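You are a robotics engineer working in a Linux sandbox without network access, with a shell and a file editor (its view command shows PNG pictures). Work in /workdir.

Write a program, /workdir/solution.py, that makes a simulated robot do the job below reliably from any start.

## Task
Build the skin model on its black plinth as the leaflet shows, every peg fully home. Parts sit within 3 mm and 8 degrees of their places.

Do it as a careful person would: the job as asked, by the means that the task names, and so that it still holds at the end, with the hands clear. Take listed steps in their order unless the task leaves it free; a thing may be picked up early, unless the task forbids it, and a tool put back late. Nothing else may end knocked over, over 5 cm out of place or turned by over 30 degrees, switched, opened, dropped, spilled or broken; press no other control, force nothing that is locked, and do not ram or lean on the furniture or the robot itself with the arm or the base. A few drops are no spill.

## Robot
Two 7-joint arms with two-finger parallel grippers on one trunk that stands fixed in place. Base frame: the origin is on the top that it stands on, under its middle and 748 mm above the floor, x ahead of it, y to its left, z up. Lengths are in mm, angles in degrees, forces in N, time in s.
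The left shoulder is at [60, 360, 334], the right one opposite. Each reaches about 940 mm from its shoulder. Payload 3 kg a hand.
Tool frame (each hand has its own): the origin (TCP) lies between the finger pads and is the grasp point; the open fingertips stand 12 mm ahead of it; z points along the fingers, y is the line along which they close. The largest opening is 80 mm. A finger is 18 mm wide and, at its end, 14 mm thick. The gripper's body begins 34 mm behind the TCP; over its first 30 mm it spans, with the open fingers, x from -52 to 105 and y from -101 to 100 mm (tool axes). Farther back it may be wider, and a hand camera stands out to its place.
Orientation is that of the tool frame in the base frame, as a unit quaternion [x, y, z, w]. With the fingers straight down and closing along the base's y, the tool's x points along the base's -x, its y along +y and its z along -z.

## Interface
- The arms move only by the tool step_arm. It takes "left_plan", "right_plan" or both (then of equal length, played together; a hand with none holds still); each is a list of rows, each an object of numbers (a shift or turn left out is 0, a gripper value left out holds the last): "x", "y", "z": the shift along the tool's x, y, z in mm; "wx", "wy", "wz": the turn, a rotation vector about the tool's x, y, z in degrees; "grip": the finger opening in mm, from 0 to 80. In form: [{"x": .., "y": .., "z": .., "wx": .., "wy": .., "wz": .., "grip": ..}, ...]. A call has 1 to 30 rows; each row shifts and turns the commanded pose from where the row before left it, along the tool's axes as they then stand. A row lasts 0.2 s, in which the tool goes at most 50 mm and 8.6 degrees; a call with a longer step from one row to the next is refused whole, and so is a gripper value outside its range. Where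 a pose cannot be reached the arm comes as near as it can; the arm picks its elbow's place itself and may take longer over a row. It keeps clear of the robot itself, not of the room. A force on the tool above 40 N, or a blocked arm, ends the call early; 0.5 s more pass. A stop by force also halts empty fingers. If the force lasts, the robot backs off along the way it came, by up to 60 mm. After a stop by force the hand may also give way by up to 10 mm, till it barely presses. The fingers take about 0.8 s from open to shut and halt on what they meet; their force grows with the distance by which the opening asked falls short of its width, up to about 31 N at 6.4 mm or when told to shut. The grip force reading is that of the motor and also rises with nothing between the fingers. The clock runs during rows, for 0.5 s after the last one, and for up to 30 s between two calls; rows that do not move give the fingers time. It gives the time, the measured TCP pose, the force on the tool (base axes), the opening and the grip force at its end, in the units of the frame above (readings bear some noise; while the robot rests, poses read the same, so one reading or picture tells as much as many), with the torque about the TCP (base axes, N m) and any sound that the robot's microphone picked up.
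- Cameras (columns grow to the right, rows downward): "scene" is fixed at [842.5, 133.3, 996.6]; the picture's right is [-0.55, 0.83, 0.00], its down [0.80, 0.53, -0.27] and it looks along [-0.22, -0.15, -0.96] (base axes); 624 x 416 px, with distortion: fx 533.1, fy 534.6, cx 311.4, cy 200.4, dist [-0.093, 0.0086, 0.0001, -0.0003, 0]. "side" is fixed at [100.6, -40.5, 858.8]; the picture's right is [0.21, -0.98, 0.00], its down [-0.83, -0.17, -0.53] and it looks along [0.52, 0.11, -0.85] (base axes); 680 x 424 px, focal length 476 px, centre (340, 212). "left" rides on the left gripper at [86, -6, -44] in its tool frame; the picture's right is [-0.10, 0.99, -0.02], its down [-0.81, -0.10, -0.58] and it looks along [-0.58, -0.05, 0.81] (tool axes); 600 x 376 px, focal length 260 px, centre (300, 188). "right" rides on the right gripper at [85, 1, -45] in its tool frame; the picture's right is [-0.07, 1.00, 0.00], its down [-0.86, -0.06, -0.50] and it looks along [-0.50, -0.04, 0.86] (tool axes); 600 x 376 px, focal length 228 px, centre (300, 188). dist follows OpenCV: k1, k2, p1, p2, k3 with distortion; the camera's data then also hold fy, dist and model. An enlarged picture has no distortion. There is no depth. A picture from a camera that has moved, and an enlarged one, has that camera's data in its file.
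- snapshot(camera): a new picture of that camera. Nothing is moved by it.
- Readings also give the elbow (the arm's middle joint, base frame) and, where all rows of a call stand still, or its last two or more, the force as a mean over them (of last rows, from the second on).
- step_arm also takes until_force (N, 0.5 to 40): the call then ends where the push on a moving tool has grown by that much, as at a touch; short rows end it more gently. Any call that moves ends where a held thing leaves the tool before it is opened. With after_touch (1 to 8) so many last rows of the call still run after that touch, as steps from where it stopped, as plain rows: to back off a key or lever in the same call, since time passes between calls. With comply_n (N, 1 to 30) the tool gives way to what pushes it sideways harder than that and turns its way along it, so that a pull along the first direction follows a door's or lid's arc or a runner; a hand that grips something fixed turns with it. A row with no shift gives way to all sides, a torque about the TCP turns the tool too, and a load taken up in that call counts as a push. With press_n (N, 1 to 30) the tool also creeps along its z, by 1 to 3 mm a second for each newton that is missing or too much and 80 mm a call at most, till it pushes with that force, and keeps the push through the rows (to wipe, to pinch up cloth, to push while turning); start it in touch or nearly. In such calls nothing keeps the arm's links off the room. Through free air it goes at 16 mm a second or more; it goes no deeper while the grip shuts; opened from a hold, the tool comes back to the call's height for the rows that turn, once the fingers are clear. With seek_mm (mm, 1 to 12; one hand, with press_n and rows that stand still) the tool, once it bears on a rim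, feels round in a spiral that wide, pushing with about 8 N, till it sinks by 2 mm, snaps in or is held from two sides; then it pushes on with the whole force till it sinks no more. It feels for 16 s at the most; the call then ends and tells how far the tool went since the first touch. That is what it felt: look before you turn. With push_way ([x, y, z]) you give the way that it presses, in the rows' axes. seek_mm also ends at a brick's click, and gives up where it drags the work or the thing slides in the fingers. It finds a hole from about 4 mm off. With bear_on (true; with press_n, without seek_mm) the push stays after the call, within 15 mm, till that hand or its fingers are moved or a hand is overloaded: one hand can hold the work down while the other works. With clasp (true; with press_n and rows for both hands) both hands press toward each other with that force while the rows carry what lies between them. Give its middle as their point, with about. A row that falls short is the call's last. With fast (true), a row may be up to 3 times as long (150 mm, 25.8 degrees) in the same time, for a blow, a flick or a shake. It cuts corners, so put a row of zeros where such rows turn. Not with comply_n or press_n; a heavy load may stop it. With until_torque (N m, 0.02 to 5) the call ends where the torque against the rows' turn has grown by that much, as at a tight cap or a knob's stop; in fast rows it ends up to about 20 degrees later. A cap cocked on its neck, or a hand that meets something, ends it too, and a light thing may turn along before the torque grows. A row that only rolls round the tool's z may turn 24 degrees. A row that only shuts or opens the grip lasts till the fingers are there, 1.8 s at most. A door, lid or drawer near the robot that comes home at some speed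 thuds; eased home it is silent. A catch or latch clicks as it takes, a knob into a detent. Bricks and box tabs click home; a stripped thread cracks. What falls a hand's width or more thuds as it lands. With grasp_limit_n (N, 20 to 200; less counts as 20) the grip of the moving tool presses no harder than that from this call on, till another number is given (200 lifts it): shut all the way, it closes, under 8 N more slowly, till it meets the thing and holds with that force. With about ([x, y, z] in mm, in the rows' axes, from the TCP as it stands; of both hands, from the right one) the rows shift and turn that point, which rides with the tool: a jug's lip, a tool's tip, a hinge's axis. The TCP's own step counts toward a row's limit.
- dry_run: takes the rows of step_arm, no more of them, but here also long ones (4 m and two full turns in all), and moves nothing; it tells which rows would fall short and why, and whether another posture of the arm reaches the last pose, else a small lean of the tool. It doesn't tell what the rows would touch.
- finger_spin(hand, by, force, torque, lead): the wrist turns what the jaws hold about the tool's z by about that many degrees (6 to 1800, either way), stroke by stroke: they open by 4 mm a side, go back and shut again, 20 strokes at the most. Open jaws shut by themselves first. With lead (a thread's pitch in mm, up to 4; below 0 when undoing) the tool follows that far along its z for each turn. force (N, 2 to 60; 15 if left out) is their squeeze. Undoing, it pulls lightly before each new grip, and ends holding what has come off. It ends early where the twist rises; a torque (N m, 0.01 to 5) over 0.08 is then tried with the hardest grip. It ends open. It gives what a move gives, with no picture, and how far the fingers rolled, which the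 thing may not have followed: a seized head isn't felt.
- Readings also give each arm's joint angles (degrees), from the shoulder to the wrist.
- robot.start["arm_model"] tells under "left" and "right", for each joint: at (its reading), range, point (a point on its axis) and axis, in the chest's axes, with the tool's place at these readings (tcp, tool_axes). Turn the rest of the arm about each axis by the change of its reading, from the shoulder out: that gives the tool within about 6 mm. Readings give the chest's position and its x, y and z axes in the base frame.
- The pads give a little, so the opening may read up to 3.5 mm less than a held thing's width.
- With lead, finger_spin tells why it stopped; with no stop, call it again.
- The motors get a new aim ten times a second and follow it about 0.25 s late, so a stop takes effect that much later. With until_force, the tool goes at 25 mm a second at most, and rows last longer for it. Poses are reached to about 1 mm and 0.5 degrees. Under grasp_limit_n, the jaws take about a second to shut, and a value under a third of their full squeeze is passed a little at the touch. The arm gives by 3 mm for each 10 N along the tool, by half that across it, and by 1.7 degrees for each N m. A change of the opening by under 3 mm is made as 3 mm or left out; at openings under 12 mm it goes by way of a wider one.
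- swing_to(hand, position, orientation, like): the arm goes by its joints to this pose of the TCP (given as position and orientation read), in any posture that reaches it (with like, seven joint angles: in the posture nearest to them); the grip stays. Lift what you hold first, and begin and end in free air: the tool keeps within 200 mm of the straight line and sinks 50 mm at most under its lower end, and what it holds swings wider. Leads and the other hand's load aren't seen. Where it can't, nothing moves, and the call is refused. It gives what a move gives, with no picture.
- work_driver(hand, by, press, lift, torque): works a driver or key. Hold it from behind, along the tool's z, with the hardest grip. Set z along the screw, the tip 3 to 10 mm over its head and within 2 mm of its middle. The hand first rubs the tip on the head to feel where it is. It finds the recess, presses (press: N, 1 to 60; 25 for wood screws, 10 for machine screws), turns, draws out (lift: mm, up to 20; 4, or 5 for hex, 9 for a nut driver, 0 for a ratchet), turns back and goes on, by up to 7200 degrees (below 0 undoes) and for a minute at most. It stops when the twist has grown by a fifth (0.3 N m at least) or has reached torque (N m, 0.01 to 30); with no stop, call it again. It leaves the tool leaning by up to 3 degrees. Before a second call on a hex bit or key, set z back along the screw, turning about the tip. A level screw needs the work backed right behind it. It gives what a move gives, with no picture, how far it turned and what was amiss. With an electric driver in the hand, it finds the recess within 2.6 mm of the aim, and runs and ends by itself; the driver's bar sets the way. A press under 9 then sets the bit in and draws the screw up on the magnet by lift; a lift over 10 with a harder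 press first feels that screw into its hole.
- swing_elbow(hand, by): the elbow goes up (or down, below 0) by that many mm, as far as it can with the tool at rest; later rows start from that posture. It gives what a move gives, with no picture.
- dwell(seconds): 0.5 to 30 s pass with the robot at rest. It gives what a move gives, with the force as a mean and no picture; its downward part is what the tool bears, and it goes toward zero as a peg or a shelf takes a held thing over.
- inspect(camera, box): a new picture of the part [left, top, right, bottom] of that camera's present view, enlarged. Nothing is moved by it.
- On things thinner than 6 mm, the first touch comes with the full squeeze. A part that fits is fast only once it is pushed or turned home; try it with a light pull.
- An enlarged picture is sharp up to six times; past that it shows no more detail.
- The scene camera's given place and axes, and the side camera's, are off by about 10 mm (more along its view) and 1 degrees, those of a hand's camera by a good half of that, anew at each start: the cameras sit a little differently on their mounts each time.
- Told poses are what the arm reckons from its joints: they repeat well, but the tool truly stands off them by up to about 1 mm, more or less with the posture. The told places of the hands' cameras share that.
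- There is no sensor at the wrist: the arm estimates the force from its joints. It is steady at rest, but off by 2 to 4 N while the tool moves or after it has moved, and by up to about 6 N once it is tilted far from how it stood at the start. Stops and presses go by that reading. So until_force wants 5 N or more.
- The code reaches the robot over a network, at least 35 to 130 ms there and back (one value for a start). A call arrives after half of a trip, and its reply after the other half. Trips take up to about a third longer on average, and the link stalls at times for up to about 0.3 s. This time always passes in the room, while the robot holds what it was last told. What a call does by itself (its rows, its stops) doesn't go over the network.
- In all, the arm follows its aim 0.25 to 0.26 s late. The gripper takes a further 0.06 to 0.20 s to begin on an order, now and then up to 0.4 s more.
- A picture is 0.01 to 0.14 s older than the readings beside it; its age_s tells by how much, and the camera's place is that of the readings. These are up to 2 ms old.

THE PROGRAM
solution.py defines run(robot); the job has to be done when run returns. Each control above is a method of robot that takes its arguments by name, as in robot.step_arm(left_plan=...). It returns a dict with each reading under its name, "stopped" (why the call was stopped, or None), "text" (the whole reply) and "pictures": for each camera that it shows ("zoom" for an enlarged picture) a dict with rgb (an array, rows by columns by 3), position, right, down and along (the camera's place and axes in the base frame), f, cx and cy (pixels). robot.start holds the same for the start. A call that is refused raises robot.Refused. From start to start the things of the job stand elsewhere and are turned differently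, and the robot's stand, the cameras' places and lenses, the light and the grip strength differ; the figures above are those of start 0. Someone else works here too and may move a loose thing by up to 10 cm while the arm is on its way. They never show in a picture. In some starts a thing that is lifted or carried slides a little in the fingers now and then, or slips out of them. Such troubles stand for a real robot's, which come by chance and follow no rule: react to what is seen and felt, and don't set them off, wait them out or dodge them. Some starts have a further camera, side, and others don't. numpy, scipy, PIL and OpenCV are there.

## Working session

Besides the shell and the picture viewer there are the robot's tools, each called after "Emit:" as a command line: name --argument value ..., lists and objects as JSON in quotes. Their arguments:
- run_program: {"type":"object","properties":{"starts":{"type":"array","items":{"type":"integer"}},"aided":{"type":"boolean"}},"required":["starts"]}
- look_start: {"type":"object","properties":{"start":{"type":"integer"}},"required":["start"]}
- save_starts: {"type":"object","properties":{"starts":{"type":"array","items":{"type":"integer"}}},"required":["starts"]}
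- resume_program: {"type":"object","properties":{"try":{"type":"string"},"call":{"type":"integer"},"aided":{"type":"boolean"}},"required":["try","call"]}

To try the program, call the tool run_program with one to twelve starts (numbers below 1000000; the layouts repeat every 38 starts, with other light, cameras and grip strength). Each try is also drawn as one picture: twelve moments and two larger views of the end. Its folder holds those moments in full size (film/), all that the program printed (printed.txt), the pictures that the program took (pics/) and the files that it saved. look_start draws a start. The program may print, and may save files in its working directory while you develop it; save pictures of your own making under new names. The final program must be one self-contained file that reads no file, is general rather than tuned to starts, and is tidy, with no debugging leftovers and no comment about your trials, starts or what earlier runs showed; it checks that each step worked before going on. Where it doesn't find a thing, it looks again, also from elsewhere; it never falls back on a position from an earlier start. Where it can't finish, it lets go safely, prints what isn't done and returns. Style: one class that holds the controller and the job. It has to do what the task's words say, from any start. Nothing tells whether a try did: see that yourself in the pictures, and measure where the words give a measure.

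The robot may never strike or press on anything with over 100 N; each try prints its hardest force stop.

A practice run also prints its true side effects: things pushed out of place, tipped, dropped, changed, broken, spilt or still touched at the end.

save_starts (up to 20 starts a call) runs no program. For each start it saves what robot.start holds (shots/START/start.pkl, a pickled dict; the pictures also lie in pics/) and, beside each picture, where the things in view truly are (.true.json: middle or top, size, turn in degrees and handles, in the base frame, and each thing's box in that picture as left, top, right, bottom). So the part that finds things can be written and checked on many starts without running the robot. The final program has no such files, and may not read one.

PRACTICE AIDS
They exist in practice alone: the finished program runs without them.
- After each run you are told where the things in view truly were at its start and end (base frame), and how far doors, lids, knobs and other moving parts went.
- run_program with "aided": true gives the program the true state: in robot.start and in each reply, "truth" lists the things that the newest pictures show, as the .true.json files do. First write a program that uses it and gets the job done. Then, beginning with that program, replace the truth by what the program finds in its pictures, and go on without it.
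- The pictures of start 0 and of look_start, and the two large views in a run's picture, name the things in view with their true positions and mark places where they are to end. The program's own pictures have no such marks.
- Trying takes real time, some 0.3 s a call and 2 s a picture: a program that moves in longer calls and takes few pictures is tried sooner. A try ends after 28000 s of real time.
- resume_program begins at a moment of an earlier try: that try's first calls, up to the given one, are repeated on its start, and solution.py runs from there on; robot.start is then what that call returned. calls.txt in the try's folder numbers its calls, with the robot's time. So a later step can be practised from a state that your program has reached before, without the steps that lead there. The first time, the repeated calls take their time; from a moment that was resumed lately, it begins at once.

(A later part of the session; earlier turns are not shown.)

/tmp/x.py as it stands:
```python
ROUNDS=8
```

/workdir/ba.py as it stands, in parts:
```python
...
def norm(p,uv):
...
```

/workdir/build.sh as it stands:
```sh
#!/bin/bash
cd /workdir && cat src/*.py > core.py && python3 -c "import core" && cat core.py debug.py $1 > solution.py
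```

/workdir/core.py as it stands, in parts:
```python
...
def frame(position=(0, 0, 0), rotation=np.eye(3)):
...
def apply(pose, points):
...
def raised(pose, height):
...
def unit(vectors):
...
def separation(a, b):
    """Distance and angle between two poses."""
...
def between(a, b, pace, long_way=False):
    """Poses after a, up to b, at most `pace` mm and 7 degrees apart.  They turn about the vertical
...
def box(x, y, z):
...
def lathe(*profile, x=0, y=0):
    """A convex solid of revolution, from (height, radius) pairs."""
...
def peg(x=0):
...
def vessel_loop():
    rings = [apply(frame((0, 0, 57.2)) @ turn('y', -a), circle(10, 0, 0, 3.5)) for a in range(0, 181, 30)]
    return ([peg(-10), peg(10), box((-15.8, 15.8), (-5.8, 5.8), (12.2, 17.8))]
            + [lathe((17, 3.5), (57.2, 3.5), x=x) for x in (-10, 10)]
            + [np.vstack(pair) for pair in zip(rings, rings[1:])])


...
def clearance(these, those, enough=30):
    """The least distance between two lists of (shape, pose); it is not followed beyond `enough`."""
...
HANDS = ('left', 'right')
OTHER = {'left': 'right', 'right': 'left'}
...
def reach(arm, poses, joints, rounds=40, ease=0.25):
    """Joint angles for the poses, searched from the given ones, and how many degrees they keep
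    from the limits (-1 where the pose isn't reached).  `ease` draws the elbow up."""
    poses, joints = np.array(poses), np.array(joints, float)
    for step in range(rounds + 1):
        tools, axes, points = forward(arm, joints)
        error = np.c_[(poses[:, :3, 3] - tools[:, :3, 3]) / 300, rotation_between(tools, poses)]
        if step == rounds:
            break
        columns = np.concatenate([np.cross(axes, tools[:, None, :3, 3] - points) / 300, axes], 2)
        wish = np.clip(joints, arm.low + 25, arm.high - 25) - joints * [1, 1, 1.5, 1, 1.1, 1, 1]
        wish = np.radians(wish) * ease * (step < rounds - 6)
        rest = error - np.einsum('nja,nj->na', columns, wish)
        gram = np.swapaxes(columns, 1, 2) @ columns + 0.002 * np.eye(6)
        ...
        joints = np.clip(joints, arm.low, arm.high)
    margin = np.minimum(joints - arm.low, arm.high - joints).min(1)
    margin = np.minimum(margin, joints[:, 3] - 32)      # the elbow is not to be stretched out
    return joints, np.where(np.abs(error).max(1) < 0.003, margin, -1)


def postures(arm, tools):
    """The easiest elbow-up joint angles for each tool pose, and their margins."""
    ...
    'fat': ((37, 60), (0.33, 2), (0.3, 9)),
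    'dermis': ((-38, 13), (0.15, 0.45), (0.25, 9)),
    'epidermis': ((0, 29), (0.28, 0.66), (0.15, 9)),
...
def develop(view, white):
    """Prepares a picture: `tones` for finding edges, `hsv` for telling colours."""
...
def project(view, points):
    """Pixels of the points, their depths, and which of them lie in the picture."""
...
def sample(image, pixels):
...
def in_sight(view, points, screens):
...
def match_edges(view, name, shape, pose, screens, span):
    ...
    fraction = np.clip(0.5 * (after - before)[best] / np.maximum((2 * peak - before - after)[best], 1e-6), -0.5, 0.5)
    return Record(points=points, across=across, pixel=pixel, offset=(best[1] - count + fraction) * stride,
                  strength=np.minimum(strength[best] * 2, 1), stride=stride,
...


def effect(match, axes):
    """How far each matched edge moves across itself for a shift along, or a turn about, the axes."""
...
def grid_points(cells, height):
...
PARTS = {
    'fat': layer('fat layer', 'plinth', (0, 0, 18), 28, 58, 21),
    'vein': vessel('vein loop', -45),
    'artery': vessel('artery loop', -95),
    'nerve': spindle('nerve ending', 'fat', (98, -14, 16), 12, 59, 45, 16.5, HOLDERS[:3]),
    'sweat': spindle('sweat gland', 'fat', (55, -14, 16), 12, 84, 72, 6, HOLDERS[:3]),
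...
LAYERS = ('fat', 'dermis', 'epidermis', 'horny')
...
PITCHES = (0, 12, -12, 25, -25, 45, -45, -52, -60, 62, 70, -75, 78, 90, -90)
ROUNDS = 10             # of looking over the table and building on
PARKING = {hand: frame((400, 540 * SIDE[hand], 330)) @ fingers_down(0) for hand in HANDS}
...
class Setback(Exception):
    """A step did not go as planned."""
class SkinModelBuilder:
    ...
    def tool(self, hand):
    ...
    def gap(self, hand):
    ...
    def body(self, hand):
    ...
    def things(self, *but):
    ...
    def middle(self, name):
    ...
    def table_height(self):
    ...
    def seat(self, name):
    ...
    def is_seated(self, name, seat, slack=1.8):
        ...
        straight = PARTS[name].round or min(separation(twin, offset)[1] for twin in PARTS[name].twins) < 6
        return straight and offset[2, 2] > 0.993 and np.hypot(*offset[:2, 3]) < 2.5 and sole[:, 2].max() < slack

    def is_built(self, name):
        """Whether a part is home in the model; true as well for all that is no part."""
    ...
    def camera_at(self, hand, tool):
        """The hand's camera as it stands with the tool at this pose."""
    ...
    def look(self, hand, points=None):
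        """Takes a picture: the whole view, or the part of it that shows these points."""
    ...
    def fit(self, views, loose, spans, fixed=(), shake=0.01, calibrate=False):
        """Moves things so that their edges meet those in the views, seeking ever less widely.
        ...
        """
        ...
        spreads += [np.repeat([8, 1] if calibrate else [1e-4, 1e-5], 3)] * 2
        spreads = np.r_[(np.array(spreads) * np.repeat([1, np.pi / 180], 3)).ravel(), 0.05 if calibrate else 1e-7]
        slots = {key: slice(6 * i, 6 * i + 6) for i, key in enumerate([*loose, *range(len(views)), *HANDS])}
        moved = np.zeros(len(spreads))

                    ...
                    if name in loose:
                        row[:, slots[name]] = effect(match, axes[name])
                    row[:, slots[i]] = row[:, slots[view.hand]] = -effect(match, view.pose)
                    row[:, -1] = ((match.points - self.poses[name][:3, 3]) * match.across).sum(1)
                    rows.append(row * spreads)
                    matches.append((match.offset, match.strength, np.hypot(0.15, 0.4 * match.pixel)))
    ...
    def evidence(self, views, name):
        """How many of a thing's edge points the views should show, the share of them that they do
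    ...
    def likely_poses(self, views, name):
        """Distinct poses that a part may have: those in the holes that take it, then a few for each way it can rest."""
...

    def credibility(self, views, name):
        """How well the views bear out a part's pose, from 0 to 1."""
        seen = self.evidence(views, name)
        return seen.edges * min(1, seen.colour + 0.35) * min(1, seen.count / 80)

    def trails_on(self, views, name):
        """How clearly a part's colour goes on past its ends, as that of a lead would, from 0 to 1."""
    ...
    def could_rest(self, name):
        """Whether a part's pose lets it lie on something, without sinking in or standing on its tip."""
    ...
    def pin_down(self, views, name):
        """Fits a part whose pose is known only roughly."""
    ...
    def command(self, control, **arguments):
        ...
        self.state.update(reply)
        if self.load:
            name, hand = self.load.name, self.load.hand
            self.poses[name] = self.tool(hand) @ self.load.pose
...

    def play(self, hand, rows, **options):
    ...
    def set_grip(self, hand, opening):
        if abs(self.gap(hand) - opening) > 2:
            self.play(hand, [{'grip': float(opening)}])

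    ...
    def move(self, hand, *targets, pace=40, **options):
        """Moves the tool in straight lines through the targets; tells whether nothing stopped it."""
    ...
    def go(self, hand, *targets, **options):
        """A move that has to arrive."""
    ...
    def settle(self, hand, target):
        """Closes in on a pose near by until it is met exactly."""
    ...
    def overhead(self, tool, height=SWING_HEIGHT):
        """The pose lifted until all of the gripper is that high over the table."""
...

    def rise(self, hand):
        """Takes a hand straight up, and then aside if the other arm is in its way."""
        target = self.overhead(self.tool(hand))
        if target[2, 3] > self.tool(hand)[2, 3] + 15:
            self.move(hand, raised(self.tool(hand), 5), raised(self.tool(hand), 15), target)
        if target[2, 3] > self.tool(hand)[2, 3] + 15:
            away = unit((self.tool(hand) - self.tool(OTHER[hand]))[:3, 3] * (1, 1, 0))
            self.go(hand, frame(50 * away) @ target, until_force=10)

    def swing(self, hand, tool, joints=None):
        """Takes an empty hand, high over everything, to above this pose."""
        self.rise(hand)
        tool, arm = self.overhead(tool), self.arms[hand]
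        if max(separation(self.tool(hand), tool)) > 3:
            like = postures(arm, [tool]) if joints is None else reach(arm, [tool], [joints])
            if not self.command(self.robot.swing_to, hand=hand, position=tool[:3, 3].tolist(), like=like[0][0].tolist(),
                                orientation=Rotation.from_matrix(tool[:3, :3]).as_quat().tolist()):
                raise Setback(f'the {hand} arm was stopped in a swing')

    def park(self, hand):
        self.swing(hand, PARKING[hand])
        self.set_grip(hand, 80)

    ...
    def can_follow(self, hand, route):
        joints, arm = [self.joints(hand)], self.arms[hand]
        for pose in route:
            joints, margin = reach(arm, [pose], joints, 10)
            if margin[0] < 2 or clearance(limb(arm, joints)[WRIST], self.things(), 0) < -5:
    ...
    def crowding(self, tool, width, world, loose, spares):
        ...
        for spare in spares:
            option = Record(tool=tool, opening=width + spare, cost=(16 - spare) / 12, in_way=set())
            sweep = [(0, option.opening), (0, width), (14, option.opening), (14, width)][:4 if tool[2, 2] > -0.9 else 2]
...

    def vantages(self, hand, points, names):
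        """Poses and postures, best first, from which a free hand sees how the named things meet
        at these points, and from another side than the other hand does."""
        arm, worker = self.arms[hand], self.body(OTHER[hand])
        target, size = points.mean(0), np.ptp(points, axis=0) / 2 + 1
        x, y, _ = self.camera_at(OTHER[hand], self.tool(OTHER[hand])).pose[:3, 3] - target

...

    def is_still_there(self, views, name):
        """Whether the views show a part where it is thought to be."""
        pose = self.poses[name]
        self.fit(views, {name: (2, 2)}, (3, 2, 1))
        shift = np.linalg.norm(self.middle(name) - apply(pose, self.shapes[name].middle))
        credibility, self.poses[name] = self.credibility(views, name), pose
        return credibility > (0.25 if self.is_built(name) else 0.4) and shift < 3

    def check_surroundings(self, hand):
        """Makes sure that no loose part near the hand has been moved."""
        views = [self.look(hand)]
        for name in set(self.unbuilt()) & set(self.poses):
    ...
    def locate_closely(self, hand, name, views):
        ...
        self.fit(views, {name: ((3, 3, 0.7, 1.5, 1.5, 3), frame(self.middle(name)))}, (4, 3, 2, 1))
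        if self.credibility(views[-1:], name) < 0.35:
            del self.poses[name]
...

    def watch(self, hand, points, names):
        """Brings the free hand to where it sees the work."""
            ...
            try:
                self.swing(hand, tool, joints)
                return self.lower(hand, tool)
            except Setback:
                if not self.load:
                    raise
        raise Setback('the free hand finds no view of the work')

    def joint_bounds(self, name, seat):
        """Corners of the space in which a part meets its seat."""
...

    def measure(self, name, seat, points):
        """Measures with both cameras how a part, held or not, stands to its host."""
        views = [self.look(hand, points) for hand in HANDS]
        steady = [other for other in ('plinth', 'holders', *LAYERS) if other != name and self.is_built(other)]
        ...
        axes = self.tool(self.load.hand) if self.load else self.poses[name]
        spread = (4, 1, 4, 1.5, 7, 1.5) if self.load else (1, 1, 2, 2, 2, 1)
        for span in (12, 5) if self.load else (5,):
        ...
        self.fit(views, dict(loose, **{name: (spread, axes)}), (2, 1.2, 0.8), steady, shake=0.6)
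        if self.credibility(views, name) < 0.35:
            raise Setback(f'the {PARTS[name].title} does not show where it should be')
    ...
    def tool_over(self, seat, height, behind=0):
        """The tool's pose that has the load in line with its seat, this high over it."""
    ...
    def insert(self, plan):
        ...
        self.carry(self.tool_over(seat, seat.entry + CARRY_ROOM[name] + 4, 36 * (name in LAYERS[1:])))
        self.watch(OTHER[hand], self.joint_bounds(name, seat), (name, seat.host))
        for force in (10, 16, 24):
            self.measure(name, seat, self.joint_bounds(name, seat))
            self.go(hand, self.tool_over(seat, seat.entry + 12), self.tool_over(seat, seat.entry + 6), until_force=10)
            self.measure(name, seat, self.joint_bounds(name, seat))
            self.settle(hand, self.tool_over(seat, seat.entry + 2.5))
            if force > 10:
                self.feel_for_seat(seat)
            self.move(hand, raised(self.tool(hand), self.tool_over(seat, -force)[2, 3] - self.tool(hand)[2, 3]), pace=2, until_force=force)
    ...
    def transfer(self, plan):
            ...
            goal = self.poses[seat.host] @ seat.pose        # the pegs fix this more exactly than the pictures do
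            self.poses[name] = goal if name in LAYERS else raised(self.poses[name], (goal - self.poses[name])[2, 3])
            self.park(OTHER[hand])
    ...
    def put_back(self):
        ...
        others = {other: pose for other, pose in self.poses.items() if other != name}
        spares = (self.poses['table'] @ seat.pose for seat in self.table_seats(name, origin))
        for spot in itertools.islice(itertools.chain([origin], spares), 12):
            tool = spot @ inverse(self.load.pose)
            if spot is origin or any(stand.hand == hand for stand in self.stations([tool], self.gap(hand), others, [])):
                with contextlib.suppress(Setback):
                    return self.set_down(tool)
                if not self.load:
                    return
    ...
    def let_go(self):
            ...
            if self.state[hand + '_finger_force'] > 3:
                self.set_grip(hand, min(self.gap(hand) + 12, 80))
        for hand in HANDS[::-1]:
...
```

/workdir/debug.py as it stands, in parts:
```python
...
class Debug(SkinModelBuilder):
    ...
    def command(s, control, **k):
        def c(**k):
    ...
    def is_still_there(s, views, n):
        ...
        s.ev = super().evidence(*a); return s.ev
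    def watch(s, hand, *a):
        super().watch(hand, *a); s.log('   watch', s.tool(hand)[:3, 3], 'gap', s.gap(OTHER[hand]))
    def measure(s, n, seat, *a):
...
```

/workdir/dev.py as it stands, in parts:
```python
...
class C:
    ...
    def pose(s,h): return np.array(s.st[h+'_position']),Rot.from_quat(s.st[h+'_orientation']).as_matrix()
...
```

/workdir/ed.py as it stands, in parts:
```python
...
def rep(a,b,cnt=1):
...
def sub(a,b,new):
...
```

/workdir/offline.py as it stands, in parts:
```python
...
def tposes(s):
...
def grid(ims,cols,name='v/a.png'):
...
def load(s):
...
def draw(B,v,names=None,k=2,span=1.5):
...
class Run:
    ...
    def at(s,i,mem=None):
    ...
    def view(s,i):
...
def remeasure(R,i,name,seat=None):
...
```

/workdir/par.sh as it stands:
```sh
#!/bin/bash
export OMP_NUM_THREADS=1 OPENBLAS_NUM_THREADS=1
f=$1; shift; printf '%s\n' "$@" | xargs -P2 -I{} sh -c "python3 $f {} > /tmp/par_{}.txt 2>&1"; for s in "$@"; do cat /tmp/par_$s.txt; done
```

View /workdir/v/a.png

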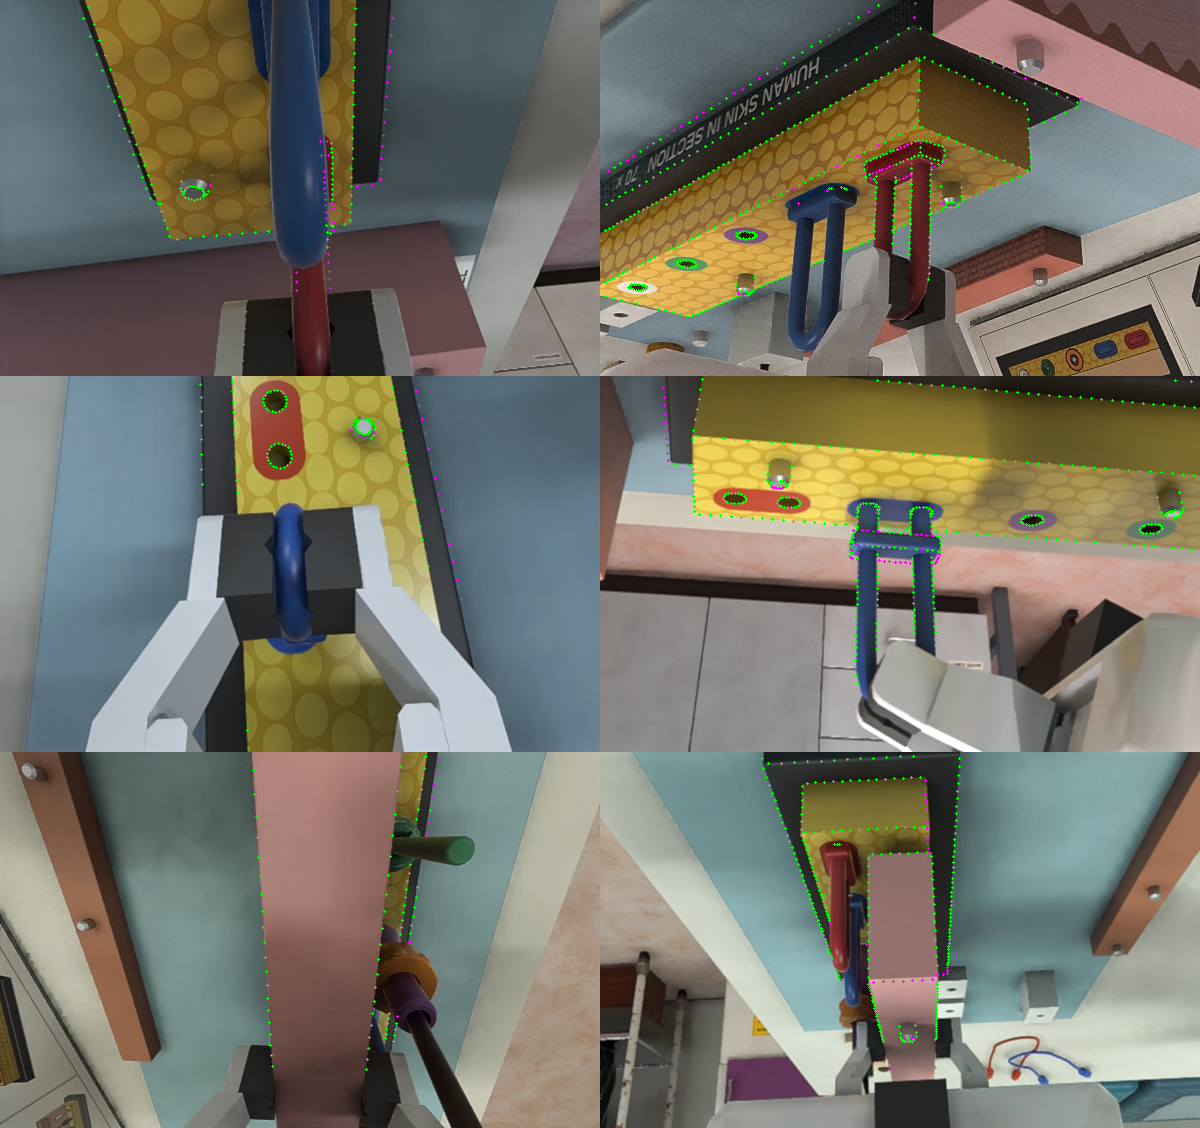

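```bash
cd /workdir && cat > mkb.py <<'EOF'
from offline import *
cases=[]
for d in sorted(glob.glob('runs/01[3-9]_*')+glob.glob('runs/0[2-9]*_*')):
    if not os.path.exists(d+'/meta.pkl'): continue
    for blk in open(d+'/dbg.txt').read().split('PLAN ')[1:]:
        n,host=re.match(r'(\w+)->(\w+)',blk).groups()
        idx=[int(x)-2 for x in re.findall(r'#(\d+) +meas',blk)]
        zs=[float(x.split()[2]) for x in re.findall(r'seat \[([^\]]*)\]',blk)]
        if len(idx)<3 or (n=='horny' and '013' in d): continue
        home=[k for k,z in enumerate(zs) if z<2]
        cases.append((d[5:],n,host,idx,home[0] if home else None,re.search(r' p(\d+)',blk).group(1)))
pickle.dump(cases,open('w/cases.pkl','wb')); print(len(cases))
EOF
python3 mkb.py; cat > bench.py <<'EOF'
from offline import *
import sys
cases=pickle.load(open('w/cases.pkl','rb')); k=int(sys.argv[1]); out=[]; R=None
for d,n,host,idx,home,p in cases[k::2]:
    if host=='holders' or home!=2: continue
    if not R or R.d!='runs/'+d: R=Run(d)
    B=R.at(idx[2]); end=B.tool(B.load.hand); B=R.at(idx[0]); load=B.load; load.taken=load.pose; hp=B.poses[host]; E=[]
    def e():
        s=B.seat(n); o=K.inverse(hp@s.pose)@end@load.pose; return np.r_[o[:3,3],np.degrees(o[:2,2])]
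    E.append(e())
    for i in idx[:3]:
        V=[R.view(i),R.view(i+1)]; B=R.at(i); it=iter(V); B.look=lambda *a: next(it); B.load=load; B.poses[host]=hp; B.poses[n]=B.tool(load.hand)@load.pose
        try: B.measure(n,B.seat(n),None)
        except K.Setback as x: print(d,n,x)
        del B.look; hp=B.poses[host]; E.append(e())
    out.append((d,n,p,np.array(E)))
pickle.dump(out,open(f'/tmp/bench{k}.pkl','wb'))
EOF
cat > bshow.py <<'EOF'
import pickle,numpy as np,sys
np.set_printoptions(precision=1,suppress=True,linewidth=200)
o=pickle.load(open('/tmp/bench0.pkl','rb'))+pickle.load(open('/tmp/bench1.pkl','rb'))
for grp in (('fat',),('vein','artery'),('nerve',),('sweat','follicle'),('oil',),('hair',),('dermis','epidermis','horny')):
    E=np.array([c[3] for c in o if c[1] in grp]); print('%-8s'%grp[0],len(E),*[np.sqrt((E[:,k]**2).mean(0)) for k in range(4)],'zmean',E[:,:,2].mean(0))
for d,n,p,E in o:
    if np.hypot(*E[2:,:2].T).max()>float(sys.argv[1]): print(d,n,p,*E[:,:3])
EOF
time ./par.sh bench.py 0 1; python3 bshow.py 1.6
```

```text
151
fat      16 [0.6 0.6 2.  0.2 0.5] [0.5 0.5 0.9 0.1 0.2] [0.6 0.4 0.9 0.1 0.1] [0.6 0.5 1.  0.1 0.1] zmean [1.4 0.9 0.8 0.9]
vein     32 [1.3 0.8 1.  1.  0.8] [0.7 0.7 0.6 0.6 0.3] [0.4 0.6 0.7 0.3 0.2] [0.7 1.  1.1 0.7 0.9] zmean [ 0.6  0.4  0.4 -0.5]
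nerve    16 [1.  0.9 1.2 1.2 1.1] [0.8 0.7 0.5 0.5 0.4] [0.5 0.6 0.3 0.2 0.2] [0.3 0.4 0.4 0.4 0.4] zmean [1.1 0.2 0.2 0.3]
sweat    30 [1.1 0.7 1.8 1.1 0.5] [0.4 0.5 0.4 0.5 0.2] [0.3 0.5 0.4 0.2 0.1] [0.5 0.5 0.7 1.1 0.6] zmean [1.6 0.  0.  0.1]
oil      7 [1.4 0.8 3.9 0.9 0.5] [0.7 0.9 1.  0.4 0.5] [0.7 0.8 0.5 0.3 0.5] [0.6 0.5 0.8 0.6 0.7] zmean [ 2.1 -0.6 -0.1  0.4]
hair     13 [1.5 0.8 1.3 1.1 0.7] [0.8 0.7 1.3 0.3 0.4] [0.7 0.7 1.  0.2 0.2] [0.3 0.6 1.2 0.3 0.9] zmean [ 0.6  0.7  0.4 -0.1]
dermis   24 [1.  0.8 1.3 0.7 0.7] [0.4 0.7 0.4 0.2 0.4] [0.4 0.4 0.7 0.1 0.2] [0.5 0.5 0.6 0.2 0.6] zmean [0.7 0.2 0.4 0.2]
014_start0 fat 0 [-0.7 -0.2  6.4] [ 0.3 -0.5  0.8] [ 0.2 -0.5  0.6] [ 1.4 -0.8  0.9]
014_start6 vein 70 [-0.8  0.1  0.2] [ 0.1 -1.8 -0.7] [ 0.1 -0.7 -0.3] [ 0.2 -2.  -1.3]
014_start8 artery 0 [-1.4 -1.6 -0.2] [-0.2 -0.4  0.5] [-0.1 -0.4  0.6] [ 0.7 -2.9  0.1]
016_start1 sweat 0 [ 0.8 -1.1  0.6] [-0.  -0.8 -0. ] [-0.1 -1.   0.6] [ 1.5 -0.9  1.3]
016_start7 artery 0 [-1.2 -0.5  0. ] [-0.5 -0.4  0.3] [-0.3 -0.6  0.2] [-1.9 -1.6 -0.4]
016_start8 artery 0 [-1.4 -0.2 -0.2] [-0.6 -0.5  0.4] [-0.6 -0.6  0.9] [ 1.4  1.6 -1.6]
016_start8 oil 25 [2.2 0.9 1.9] [1.  1.4 0.5] [1.1 1.3 0.3] [0.4 0.7 0.5]
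014_start7 artery 0 [-1.7  0.1  2.4] [-0.6  0.3  0.5] [-0.4  0.4  0.1] [-1.6  3.1 -0.3]
real	0m46.184s
user	1m27.551s
sys	0m0.545s
```

```bash
cd /workdir && cat > a.py <<'EOF'
from ed import *
rep("return Record(points=points, across=across, pixel=pixel,","return Record(points=points, across=across, rim=rim, pixel=pixel,")
rep('''        spreads = np.r_[(np.array(spreads) * np.repeat([1, np.pi / 180], 3)).ravel(), 0.05 if calibrate else 1e-7]
''','''        spreads = (np.array(spreads) * np.repeat([1, np.pi / 180], 3)).ravel()
        spreads = np.r_[spreads, [SW] * 2 * len(views), 0.05 if calibrate else 1e-7]
''')
rep('''                        row[:, slots[name]] = effect(match, axes[name])
''','''                        row[:, slots[name]] = effect(match, axes[name])
                        row[:, -2 * i - 2] = match.rim      # its size in a picture says little of its distance
                        row[:, -2 * i - 3] = ((match.points - self.middle(name)) * match.across).sum(1) / self.shapes[name].radius * SC
''')
rep("spread = (4, 1, 4, 1.5, 7, 1.5) if","spread = (4, SY, 4, ST, 7, ST) if")
rep("ROUNDS = 10 ","import os; SW, SC, SY, ST = eval(os.environ.get('PP', '.3,2,.6,.6'))\nROUNDS = 10 ")
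EOF
python3 a.py; ./build.sh /tmp/x.py
python3 - <<'EOF'
s=open('/workdir/bench.py').read()
s=s.replace("if host=='holders' or home!=2: continue","odd=(d,n,idx[0]) in (('016_start6','vein',42),('016_start16','dermis',121))\n    if host=='holders' or home!=2 and not odd: continue")
s=s.replace("B=R.at(idx[2]); end","B=R.at(idx[home or 2]); end").replace("    def e():","    if home is None: end=B.tool_over(B.seat(n),0)\n    def e():")
open('/workdir/bench.py','w').write(s)
EOF
for PP in .001,2,.5,.6 .3,2,1,1.5 .3,2,.5,.6; do echo == $PP; export PP; ./par.sh bench.py 0 1; python3 bshow.py 1.8 | cut -d']' -f1,3- ; done
```

```text
== .001,2,.5,.6
fat      16 [0.6 0.6 2.  0.2 0.5] [0.6 0.4 0.9 0.1 0.1] [0.6 0.5 1.  0.1 0.1] zmean [1.4 0.8 0.8 0.9]
vein     33 [1.3 0.7 1.  1.  0.8] [0.5 0.6 0.6 0.9 0.3] [0.6 0.7 1.4 1.  0.5] zmean [ 0.5  0.4  0.4 -0.6]
nerve    16 [1.  0.9 1.2 1.2 1.1] [0.6 0.6 0.4 0.3 0.2] [0.3 0.4 0.4 0.5 0.4] zmean [1.1 0.5 0.1 0.3]
sweat    30 [1.1 0.7 1.8 1.1 0.5] [0.3 0.5 0.4 0.2 0.2] [0.7 0.5 0.8 1.1 0.5] zmean [1.6 0.  0.  0.1]
oil      7 [1.4 0.8 3.9 0.9 0.5] [0.7 0.9 0.5 0.3 0.4] [0.6 0.5 0.9 0.4 0.5] zmean [ 2.1 -0.6 -0.1  0.2]
hair     13 [1.5 0.8 1.3 1.1 0.7] [0.7 0.7 1.1 0.2 0.2] [0.4 0.5 2.3 0.4 0.9] zmean [ 0.6  0.7  0.5 -0.6]
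dermis   25 [1.  0.8 1.3 0.7 0.7] [0.6 0.4 0.7 0.2 0.3] [0.8 0.5 0.6 0.2 0.5] zmean [0.7 0.3 0.5 0.3]
016_start1 sweat 0 [ 0.8 -1.1  0.6] [-0.1 -0.9  0.4] [ 2.1 -1.   1.7]
016_start7 artery 0 [-1.2 -0.5  0. ] [-0.3 -0.6  0.1] [-1.7 -1.5 -0.2]
016_start9 follicle 0 [0.5 1.1 2.9] [-0.   0.1 -0.1] [ 1.9 -0.2  1.6]
014_start7 artery 0 [-1.7  0.1  2.4] [-0.4  0.4  0.2] [-1.2  2.2 -1. ]
016_start16 dermis 12 [ 1.6 -0.1  1. ] [-2.2  1.2  1.3] [-2.9  0.9  1.3]
016_start6 vein 70 [ 0.  0. -0.] [-1.8 -1.1 -1.3] [-1.7 -1.7 -2.3]
== .3,2,1,1.5
fat      16 [0.6 0.6 2.  0.2 0.5] [0.3 0.3 0.8 0.1 0.2] [0.4 0.4 0.9 0.1 0.1] zmean [1.4 0.8 0.8 0.9]
vein     33 [1.3 0.7 1.  1.  0.8] [0.5 1.1 0.7 0.8 0.5] [0.6 1.1 1.4 1.1 0.9] zmean [ 0.5  0.1 -0.1 -0.7]
nerve    16 [1.  0.9 1.2 1.2 1.1] [0.5 0.6 0.3 0.3 0.2] [0.3 0.4 0.4 0.4 0.3] zmean [1.1 0.2 0.2 0.4]
sweat    30 [1.1 0.7 1.8 1.1 0.5] [0.3 0.6 0.4 0.2 0.2] [0.4 0.5 0.9 0.8 0.4] zmean [1.6 0.1 0.1 0.3]
oil      7 [1.4 0.8 3.9 0.9 0.5] [0.6 0.8 0.6 0.6 0.6] [0.6 0.5 1.  0.8 0.6] zmean [ 2.1 -0.4  0.1  0.9]
hair     13 [1.5 0.8 1.3 1.1 0.7] [0.6 0.7 1.  0.2 0.2] [0.4 0.6 1.4 0.4 1. ] zmean [ 0.6  0.7  0.5 -0.3]
dermis   25 [1.  0.8 1.3 0.7 0.7] [0.5 0.4 0.7 0.3 0.4] [0.5 0.5 0.6 0.2 0.7] zmean [0.7 0.4 0.5 0.3]
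014_start6 vein 70 [-0.8  0.1  0.2] [ 0.5 -2.6 -1.5] [ 0.1 -0.8 -0.7]
014_start8 artery 0 [-1.4 -1.6 -0.2] [-0.  -0.4  0. ] [ 0.9 -2.8 -0.1]
016_start7 artery 0 [-1.2 -0.5  0. ] [-0.4 -0.7  0. ] [-1.6 -1.5 -0.1]
016_start8 oil 25 [2.2 0.9 1.9] [1.  1.5 0.2] [0.5 0.7 0.4]
014_start7 artery 0 [-1.7  0.1  2.4] [-0.4  0.4 -0.1] [-1.4  3.1 -0.8]
016_start6 vein 70 [ 0.  0. -0.] [-1.3 -4.4 -3. ] [-1.3 -4.1 -2.9]
== .3,2,.5,.6
fat      16 [0.6 0.6 2.  0.2 0.5] [0.3 0.3 0.8 0.1 0.2] [0.4 0.4 0.9 0.1 0.1] zmean [1.4 0.8 0.8 0.9]
vein     33 [1.3 0.7 1.  1.  0.8] [0.5 0.7 0.5 0.9 0.4] [0.6 0.6 1.6 1.  0.5] zmean [ 0.5  0.1 -0.  -0.7]
nerve    16 [1.  0.9 1.2 1.2 1.1] [0.6 0.6 0.4 0.4 0.2] [0.3 0.4 0.4 0.4 0.3] zmean [1.1 0.5 0.2 0.3]
sweat    30 [1.1 0.7 1.8 1.1 0.5] [0.4 0.6 0.4 0.3 0.2] [0.5 0.5 0.8 0.8 0.4] zmean [1.6 0.  0.1 0.2]
oil      7 [1.4 0.8 3.9 0.9 0.5] [0.6 0.8 0.6 0.6 0.3] [0.6 0.5 1.  0.8 0.5] zmean [ 2.1 -0.3  0.1  0.9]
hair     13 [1.5 0.8 1.3 1.1 0.7] [0.6 0.7 1.1 0.2 0.2] [0.5 0.8 1.3 0.5 1.1] zmean [ 0.6  0.7  0.6 -0. ]
dermis   25 [1.  0.8 1.3 0.7 0.7] [0.5 0.4 0.7 0.3 0.4] [0.4 0.5 0.6 0.2 0.4] zmean [0.7 0.4 0.5 0.3]
016_start7 artery 0 [-1.2 -0.5  0. ] [-0.3 -0.6  0. ] [-1.5 -1.4 -0.1]
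016_start9 follicle 0 [0.5 1.1 2.9] [-0.1  0.2 -0.1] [ 1.8 -0.1  1.5]
014_start7 artery 0 [-1.7  0.1  2.4] [-0.4  0.4  0. ] [-1.2  2.2  0.8]
016_start6 vein 70 [ 0.  0. -0.] [-1.7 -1.2 -1.5] [-1.8 -1.  -2.2]
```

```bash
cd /workdir && cat > a.py <<'EOF'
from offline import *
cases=pickle.load(open('w/cases.pkl','rb')); ims=[]
def crop(B,v,n,k=4):
    c=K.project(v,K.apply(B.poses[n],(0,0,13)))[0]; im=draw(B,v,[n],k); x,y=(c*k).astype(int); im=np.pad(im,((200,200),(250,250),(0,0))); return im[y+20:y+380,x:x+500]
R=Run('016_start6'); V=[R.view(42),R.view(43)]; B=R.at(42); B.fit(V,{},(3,2),['fat','plinth'],shake=1.2); ims.append(crop(B,V[1],'vein'))
B,V=remeasure(R,42,'vein'); ims.append(crop(B,V[1],'vein'))
for d,n,host,idx,home,p in cases:
    if (d,n) in (('016_start9','vein'),('016_start16','artery')):
        R=Run(d); B,V=remeasure(R,idx[0],n); ims+=[crop(B,v,n,3) for v in V]
grid(ims,2)
EOF
python3 a.py
```

```text
42 vein [-2.  -0.5 -1.3  0.   4.7  0.1] [-1.1 -0.9 29.9  0.3  4.8  0.3] 0.80
49 artery [-0.3  0.2  0.4 -0.3 -1.1  0. ] [   0.2    0.7   31.8   -2.3    0.6 -179.8] 0.79
37 vein [-0.4  1.2  0.7 -0.2  0.  -0.1] [  0.6  -0.9  30.   -0.3  -0.4 179.6] 0.74
```

View /workdir/v/a.png

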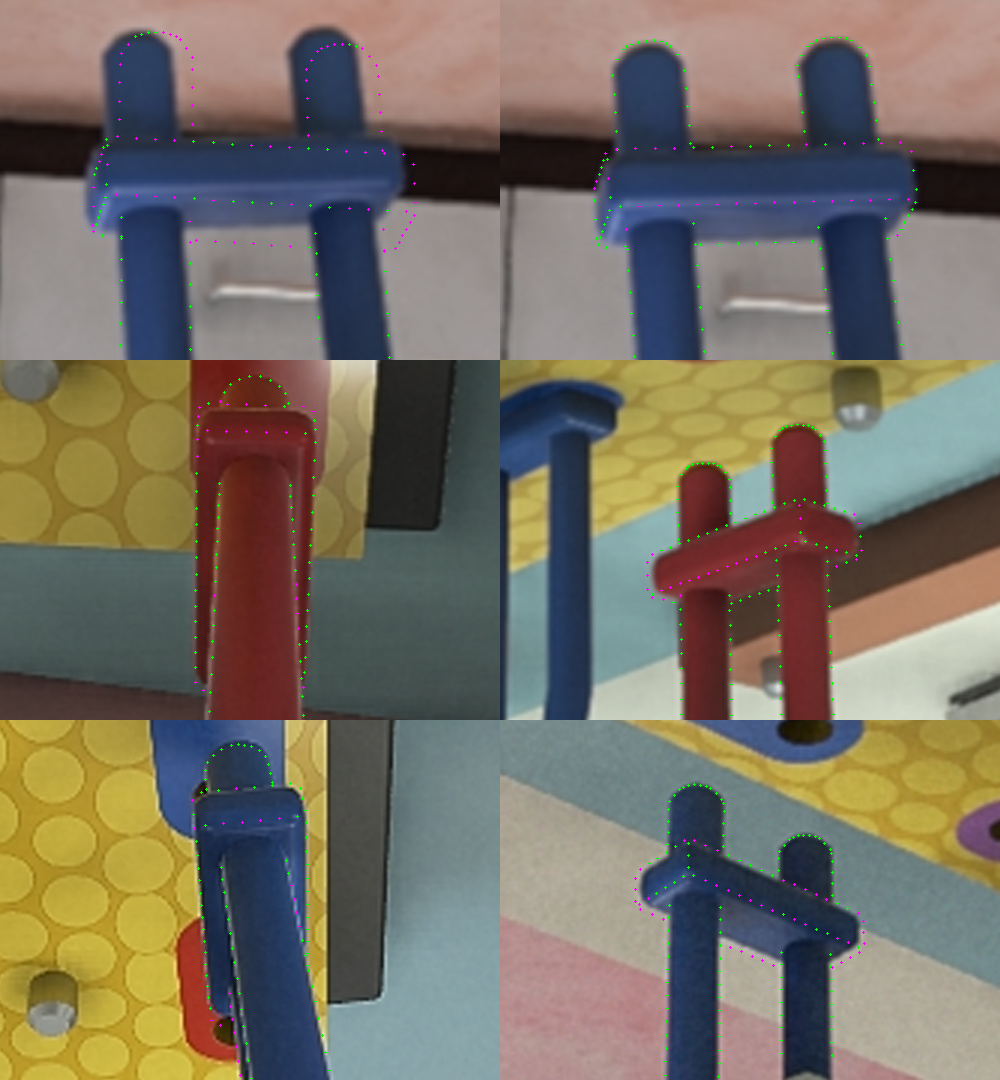

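```bash
cd /workdir && cat > a.py <<'EOF'
from ed import *
rep('''    return ([peg(-10), peg(10), box((-15.8, 15.8), (-5.8, 5.8), (12.2, 17.8))]
            + [lathe(''','''    bar = [lathe((12, 0.6), (12.45, 1.35), (13.2, 1.8), (16.8, 1.8), (17.55, 1.35), (18, 0.6), x=x, y=y)
           for x in (-14.2, 14.2) for y in (-4.2, 4.2)]
    return ([peg(-10), peg(10), np.vstack(bar)] + [lathe(''')
EOF
python3 a.py; ./build.sh /tmp/x.py
for PP in .3,2,1,1.5 .3,2,.6,.7; do echo == $PP; export PP; ./par.sh bench.py 0 1; python3 bshow.py 1.6 | cut -d']' -f1,3- | grep "vein\|artery"; done
```

```text
== .3,2,1,1.5
vein     33 [1.3 0.7 1.  1.  0.8] [0.5 0.6 0.3 1.  0.3] [0.9 1.  0.8 1.3 1. ] zmean [ 0.5 -0.1 -0.  -0.2]
014_start8 artery 0 [-1.4 -1.6 -0.2] [-0.  -0.6  0. ] [ 1.  -2.8 -1.4]
016_start7 artery 0 [-1.2 -0.5  0. ] [-0.2 -0.5 -0.2] [-1.5 -1.4  0.4]
016_start8 artery 0 [-1.4 -0.2 -0.2] [-0.4 -0.5  0.1] [ 3.6  3.2 -2.3]
014_start7 artery 0 [-1.7  0.1  2.4] [-0.5  0.4 -0.4] [-1.1  2.2  1. ]
016_start6 vein 70 [ 0.  0. -0.] [-1.9 -0.1 -1.2] [-2.   0.7 -0.8]
== .3,2,.6,.7
vein     33 [1.3 0.7 1.  1.  0.8] [0.5 0.6 0.4 0.9 0.3] [0.6 0.6 0.7 1.1 0.6] zmean [ 0.5 -0.  -0.  -0.1]
016_start7 artery 0 [-1.2 -0.5  0. ] [-0.2 -0.6 -0.2] [-1.4 -1.3  0.4]
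016_start8 artery 0 [-1.4 -0.2 -0.2] [-0.3 -0.4  0. ] [ 1.9  1.9 -1.3]
014_start7 artery 0 [-1.7  0.1  2.4] [-0.5  0.4 -0.4] [-1.1  2.1  1. ]
016_start6 vein 70 [ 0.  0. -0.] [-1.8 -1.  -1.5] [-1.8 -0.6 -1.2]
```

```bash
cd /workdir && cat > a.py <<'EOF'
from offline import *
R=Run('016_start9'); V=[R.view(i) for i in range(16)]; B=R.at(16,R.marks[0][2])
for v in V: v.pose=v.pose@B.mount_error[v.hand]; K.develop(v,B.white[v.hand])
n='dermis'
for G in B.likely_poses(V,n):
    print([K.apply(g,B.shapes[n].middle).round().tolist() for g in G])
B.poses[n]=tposes(9)[0][n]; B.pin_down(V,n); print(B.middle(n),B.evidence(V,n),B.trails_on(V,n),B.could_rest(n))
for v in V:
    p=K.apply(B.poses[n],B.shapes[n].inner); p=p[K.in_sight(v,p,B.things(n,'board','table'))]
    if len(p)>20: print(v.hand,np.percentile(K.sample(v.hsv,K.project(v,p)[0]),(20,80),axis=0).T.ravel())
EOF
python3 a.py
```

```text
[]
[[321.0, -657.0, 42.0], [350.0, -656.0, 47.0], [342.0, -644.0, 60.0], [777.0, -254.0, 57.0], [767.0, -190.0, 52.0], [758.0, -283.0, 55.0], [649.0, 592.0, 53.0], [681.0, 387.0, 68.0]]
[[392.0, -641.0, 46.0], [400.0, -634.0, 59.0], [400.0, -645.0, 61.0], [753.0, -220.0, 54.0], [735.0, -273.0, 41.0], [745.0, -260.0, 53.0], [633.0, 583.0, 67.0], [613.0, 586.0, 56.0]]
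[ 584.24 -341.72   31.61] namespace(count=2440, edges=np.float64(0.8878601195153994), colour=np.float64(0.5684992052169529)) 0.05593260871959394 True
left [ 9.59 12.51  0.27  0.31  0.75  0.94]
left [10.77 12.25  0.29  0.31  0.79  0.95]
left [11.24 12.53  0.29  0.31  0.76  0.92]
right [ 7.57 10.8   0.24  0.26  0.98  1.08]
right [ 8.32 17.33  0.23  0.27  0.78  1.01]
right [ 9.21 17.25  0.27  0.34  0.64  1.04]
right [ 7.75 16.59  0.21  0.26  0.87  1.06]
right [10.   16.46  0.28  0.35  0.77  1.13]
right [ 9.46 16.67  0.26  0.36  0.72  1.14]
right [10.82 15.9   0.28  0.35  0.77  1.13]
```

```bash
cd /workdir && cat > a.py <<'EOF'
from ed import *
sub("import os; SW","ROUNDS = 10","")
rep("[SW] * 2","[0.3] * 2"); rep(" / self.shapes[name].radius * SC"," * 2 / self.shapes[name].radius"); rep("(4, SY, 4, ST, 7, ST)","(4, 0.6, 4, 0.7, 7, 0.7)")
rep('''    def credibility(self, views, name):
        """How well the views bear out a part's pose, from 0 to 1."""
        seen = self.evidence(views, name)
        return seen.edges * min(1, seen.colour + 0.35) * min(1, seen.count / 80)
''','''    def credibility(self, views, name, colourless=0.35):
        """How well the views bear out a part's pose, from 0 to 1; `colourless` is the most that edges alone earn."""
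        seen = self.evidence(views, name)
        return seen.edges * min(1, seen.colour + colourless) * min(1, seen.count / 80)
''')
rep("self.credibility(views[-1:], name) < 0.35","self.credibility(views[-1:], name, 0.65) < 0.35")
rep("self.credibility(views, name) < 0.35","self.credibility(views, name, 0.65) < 0.35")
sub('''    def is_still_there(self''','''    def check_surroundings''','''    def is_still_there(self, views, name):
        """Whether the views show a part where it is thought to be; a loose part's pose is refined."""
        pose, built = self.poses[name], self.is_built(name)
        self.fit(views, {name: (2, 2)}, (3, 2, 1))
        shift = np.linalg.norm(self.middle(name) - apply(pose, self.shapes[name].middle))
        credibility = self.credibility(views, name)
        if built:
            self.poses[name] = pose
        return credibility > (0.25 if built else 0.6) and shift < 3

''')
rep("margin = np.minimum(margin, joints[:, 3] - 32)      # the elbow is not to be stretched out",
    "margin = np.min([margin, joints[:, 3] - 32, 125 - abs(joints[:, 4])], 0)    # no stretched elbow, no flipped wrist")
rep("for pose in route:\n","for pose in [*route, *between(route[-1], self.overhead(route[-1]), 40)]:\n")
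sub('''    def rise(self''','''    def park(self''','''    def rise(self, hand):
        """Takes a hand straight up as far as it goes, and then aside if the other arm is in its way."""
        target = self.overhead(self.tool(hand))
        if target[2, 3] > self.tool(hand)[2, 3] + 15:
            self.move(hand, raised(self.tool(hand), 5), raised(self.tool(hand), 15), target)
        if target[2, 3] > self.tool(hand)[2, 3] + 15:
            away = unit((self.tool(hand) - self.tool(OTHER[hand]))[:3, 3] * (1, 1, 0))
            self.move(hand, frame(50 * away) @ target, until_force=10)
        if target[2, 3] > self.tool(hand)[2, 3] + 15 and clearance(self.body(hand), self.things(), 60) < 60:
            raise Setback(f'the {hand} hand does not come clear')

    def swing(self, hand, tool, joints=None):
        """Takes an empty hand, high over everything, to above this pose."""
        self.rise(hand)
        tool, arm = self.overhead(tool), self.arms[hand]
        if max(separation(self.tool(hand), tool)) > 3:
            like = postures(arm, [tool]) if joints is None else reach(arm, [tool], [joints])
            if not self.command(self.robot.swing_to, hand=hand, position=tool[:3, 3].tolist(), like=like[0][0].tolist(),
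                                orientation=Rotation.from_matrix(tool[:3, :3]).as_quat().tolist()):
                raise Setback(f'the {hand} arm was stopped in a swing')

''')
rep("opening=width + spare,","opening=min(width + spare, 80),")
rep("self.play(hand, [{'grip': float(opening)}])","self.play(hand, [{'grip': float(min(opening, 80))}])")
rep("min(self.gap(hand) + 12, 80)","self.gap(hand) + 12")
rep('''        spares = (self.poses['table']''','''        with contextlib.suppress(Setback):
            self.park(OTHER[hand])
        spares = (self.poses['table']''')
rep('''            tool = spot @ inverse(self.load.pose)
            if spot is origin''','''            if not self.load:
                return
            tool = spot @ inverse(self.load.pose)
            if spot is origin''')
rep('''                if not self.load:
                    return
        self.move(''','''        if self.load:
            self.move(''')
rep("return straight and offset[2, 2] > 0.993 and np.hypot(*offset[:2, 3]) < 2.5 and","return straight and offset[2, 2] > 0.993 and np.hypot(*offset[:2, 3]) < 4.5 and")
rep("self.poses[name] = goal if name in LAYERS else raised(self.poses[name], (goal - self.poses[name])[2, 3])",
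    "self.poses[name] = frame(goal[:3, 3], self.poses[name][:3, :3]) if PARTS[name].round else goal")
# second viewpoint
rep('''    def vantages(self, hand, points, names):
        """Poses and postures, best first, from which a free hand sees how the named things meet
        at these points, and from another side than the other hand does."""''','''    def vantages(self, hand, points, names, eye):
        """Poses and postures, best first, from which a free hand sees how the named things meet
        at these points, and from another side than the given eye."""''')
rep("x, y, _ = self.camera_at(OTHER[hand], self.tool(OTHER[hand])).pose[:3, 3] - target","x, y, _ = eye - target")
sub('''    def watch(self''','''            try:
                self.swing(hand, tool, joints)''','''    def watch(self, seat, unlike):
        """Brings the free hand to where it sees the load meet its seat, across the view that a hand has now."""
        name, hand, eye = self.load.name, OTHER[self.load.hand], self.camera_at(unlike, self.tool(unlike)).pose[:3, 3]
        for tool, joints in itertools.islice(self.vantages(hand, self.joint_bounds(name, seat), (name, seat.host), eye), 4):
''')
rep('''    def measure(self, name, seat, points):
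        """Measures with both cameras how a part, held or not, stands to its host."""
        views = [self.look(hand, points) for hand in HANDS]''','''    def measure(self, name, seat, points, earlier=()):
        """Measures with both cameras, and any earlier views, how a part, held or not, stands to its host."""
        views = [*earlier, *(self.look(hand, points) for hand in HANDS)]''')
rep('''        self.watch(OTHER[hand], self.joint_bounds(name, seat), (name, seat.host))
        for force in (10, 16, 24):
            self.measure(name, seat, self.joint_bounds(name, seat))
            self.go(hand, self.tool_over(seat, seat.entry + 12), self.tool_over(seat, seat.entry + 6), until_force=10)
            self.measure(name, seat, self.joint_bounds(name, seat))
            self.settle(hand, self.tool_over(seat, seat.entry + 2.5))
            if force > 10:
''','''        self.watch(seat, unlike=hand)
        for again, force in enumerate((10, 16, 24)):
            self.measure(name, seat, self.joint_bounds(name, seat))
            self.go(hand, self.tool_over(seat, seat.entry + 12), self.tool_over(seat, seat.entry + 6), until_force=10)
            views = [self.look(OTHER[hand], self.joint_bounds(name, seat))] if again else []
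            if again:
                self.watch(seat, unlike=OTHER[hand])
            self.measure(name, seat, self.joint_bounds(name, seat), views)
            self.settle(hand, self.tool_over(seat, seat.entry + 2.5))
            if again:
''')
rep("'dermis': ((-38, 13),","'dermis': ((-38, 17),")
EOF
python3 a.py; sed -i "s/def watch(s, hand, \*a):/def watch(s, *a, **k):/; s/super().watch(hand, \*a);/super().watch(*a, **k); hand = OTHER[s.load.hand];/; s/s.log('   feel', .*/s.log('   feel', s.state['stopped'])/" debug.py; ./build.sh /tmp/x.py; cat > a.py <<'EOF'
from offline import *
for d in ('016_start9','016_start3','016_start1'):
    R=Run(d); V=[R.view(i) for i in range(16)]; B=R.at(16,R.marks[0][2]); out=[]
    P=K.grid_points(np.argwhere(B.bare)[::40],B.table_height()); on=(abs(K.apply(K.inverse(B.poses['board']),P))[:,:2]<B.shapes['board'].high[:2]+10).all(1)
    for v in V:
        v.pose=v.pose@B.mount_error[v.hand]; p=P[~on]; p=p[K.in_sight(v,p,[])]; w=np.median(K.sample(v.rgb,K.project(v,p)[0]),0)/B.white[v.hand]; out.append([len(p),w[1],w[0]/w[1],w[2]/w[1]])
    print(np.array(out).T)
EOF
python3 a.py
```

```text
[[ 347.    389.   1400.    751.    640.    238.    241.    357.    752.    875.   1128.    850.    816.    399.    483.    480.  ]
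 [   1.06    1.08    1.06    0.99    1.06    1.2     1.17    1.15    0.97    1.03    0.91    0.96    1.07    1.03    1.16    1.16]
 [   0.99    0.99    1.      0.99    0.99    0.98    0.99    0.98    0.99    1.      1.      1.      1.      0.99    1.      1.  ]
 [   1.      0.99    1.      0.99    0.99    1.      1.      1.      1.01    1.01    1.      1.      1.01    1.02    1.01    1.01]]
[[ 589.    641.   1315.    930.    737.    228.    410.    519.    427.    497.   1251.    791.    703.    173.    299.    441.  ]
 [   0.98    1.06    0.98    0.93    1.04    1.11    1.17    1.04    1.06    1.04    0.92    0.99    0.99    0.88    1.06    1.03]
 [   0.99    1.      1.01    1.      0.99    0.99    0.99    0.98    0.99    1.      1.      1.      1.      1.01    0.99    1.  ]
 [   1.02    1.02    1.02    1.02    1.01    1.02    1.02    1.02    1.01    1.      1.01    1.01    1.01    1.      1.      1.01]]
[[ 672.    682.   1550.    882.    931.    257.    493.    494.    634.    707.   1414.   1090.    904.    324.    480.    602.  ]
 [   1.07    0.96    1.05    1.01    0.99    1.04    1.13    1.04    1.04    1.05    0.96    1.05    0.91    0.94    1.07    1.08]
 [   1.01    1.01    1.      1.      1.      1.04    0.99    1.01    0.99    0.99    1.      0.99    1.      1.      0.99    0.99]
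 [   1.01    1.01    1.01    1.01    1.01    1.02    1.01    1.01    1.      1.      1.      1.      1.01    1.01    1.01    1.  ]]
```

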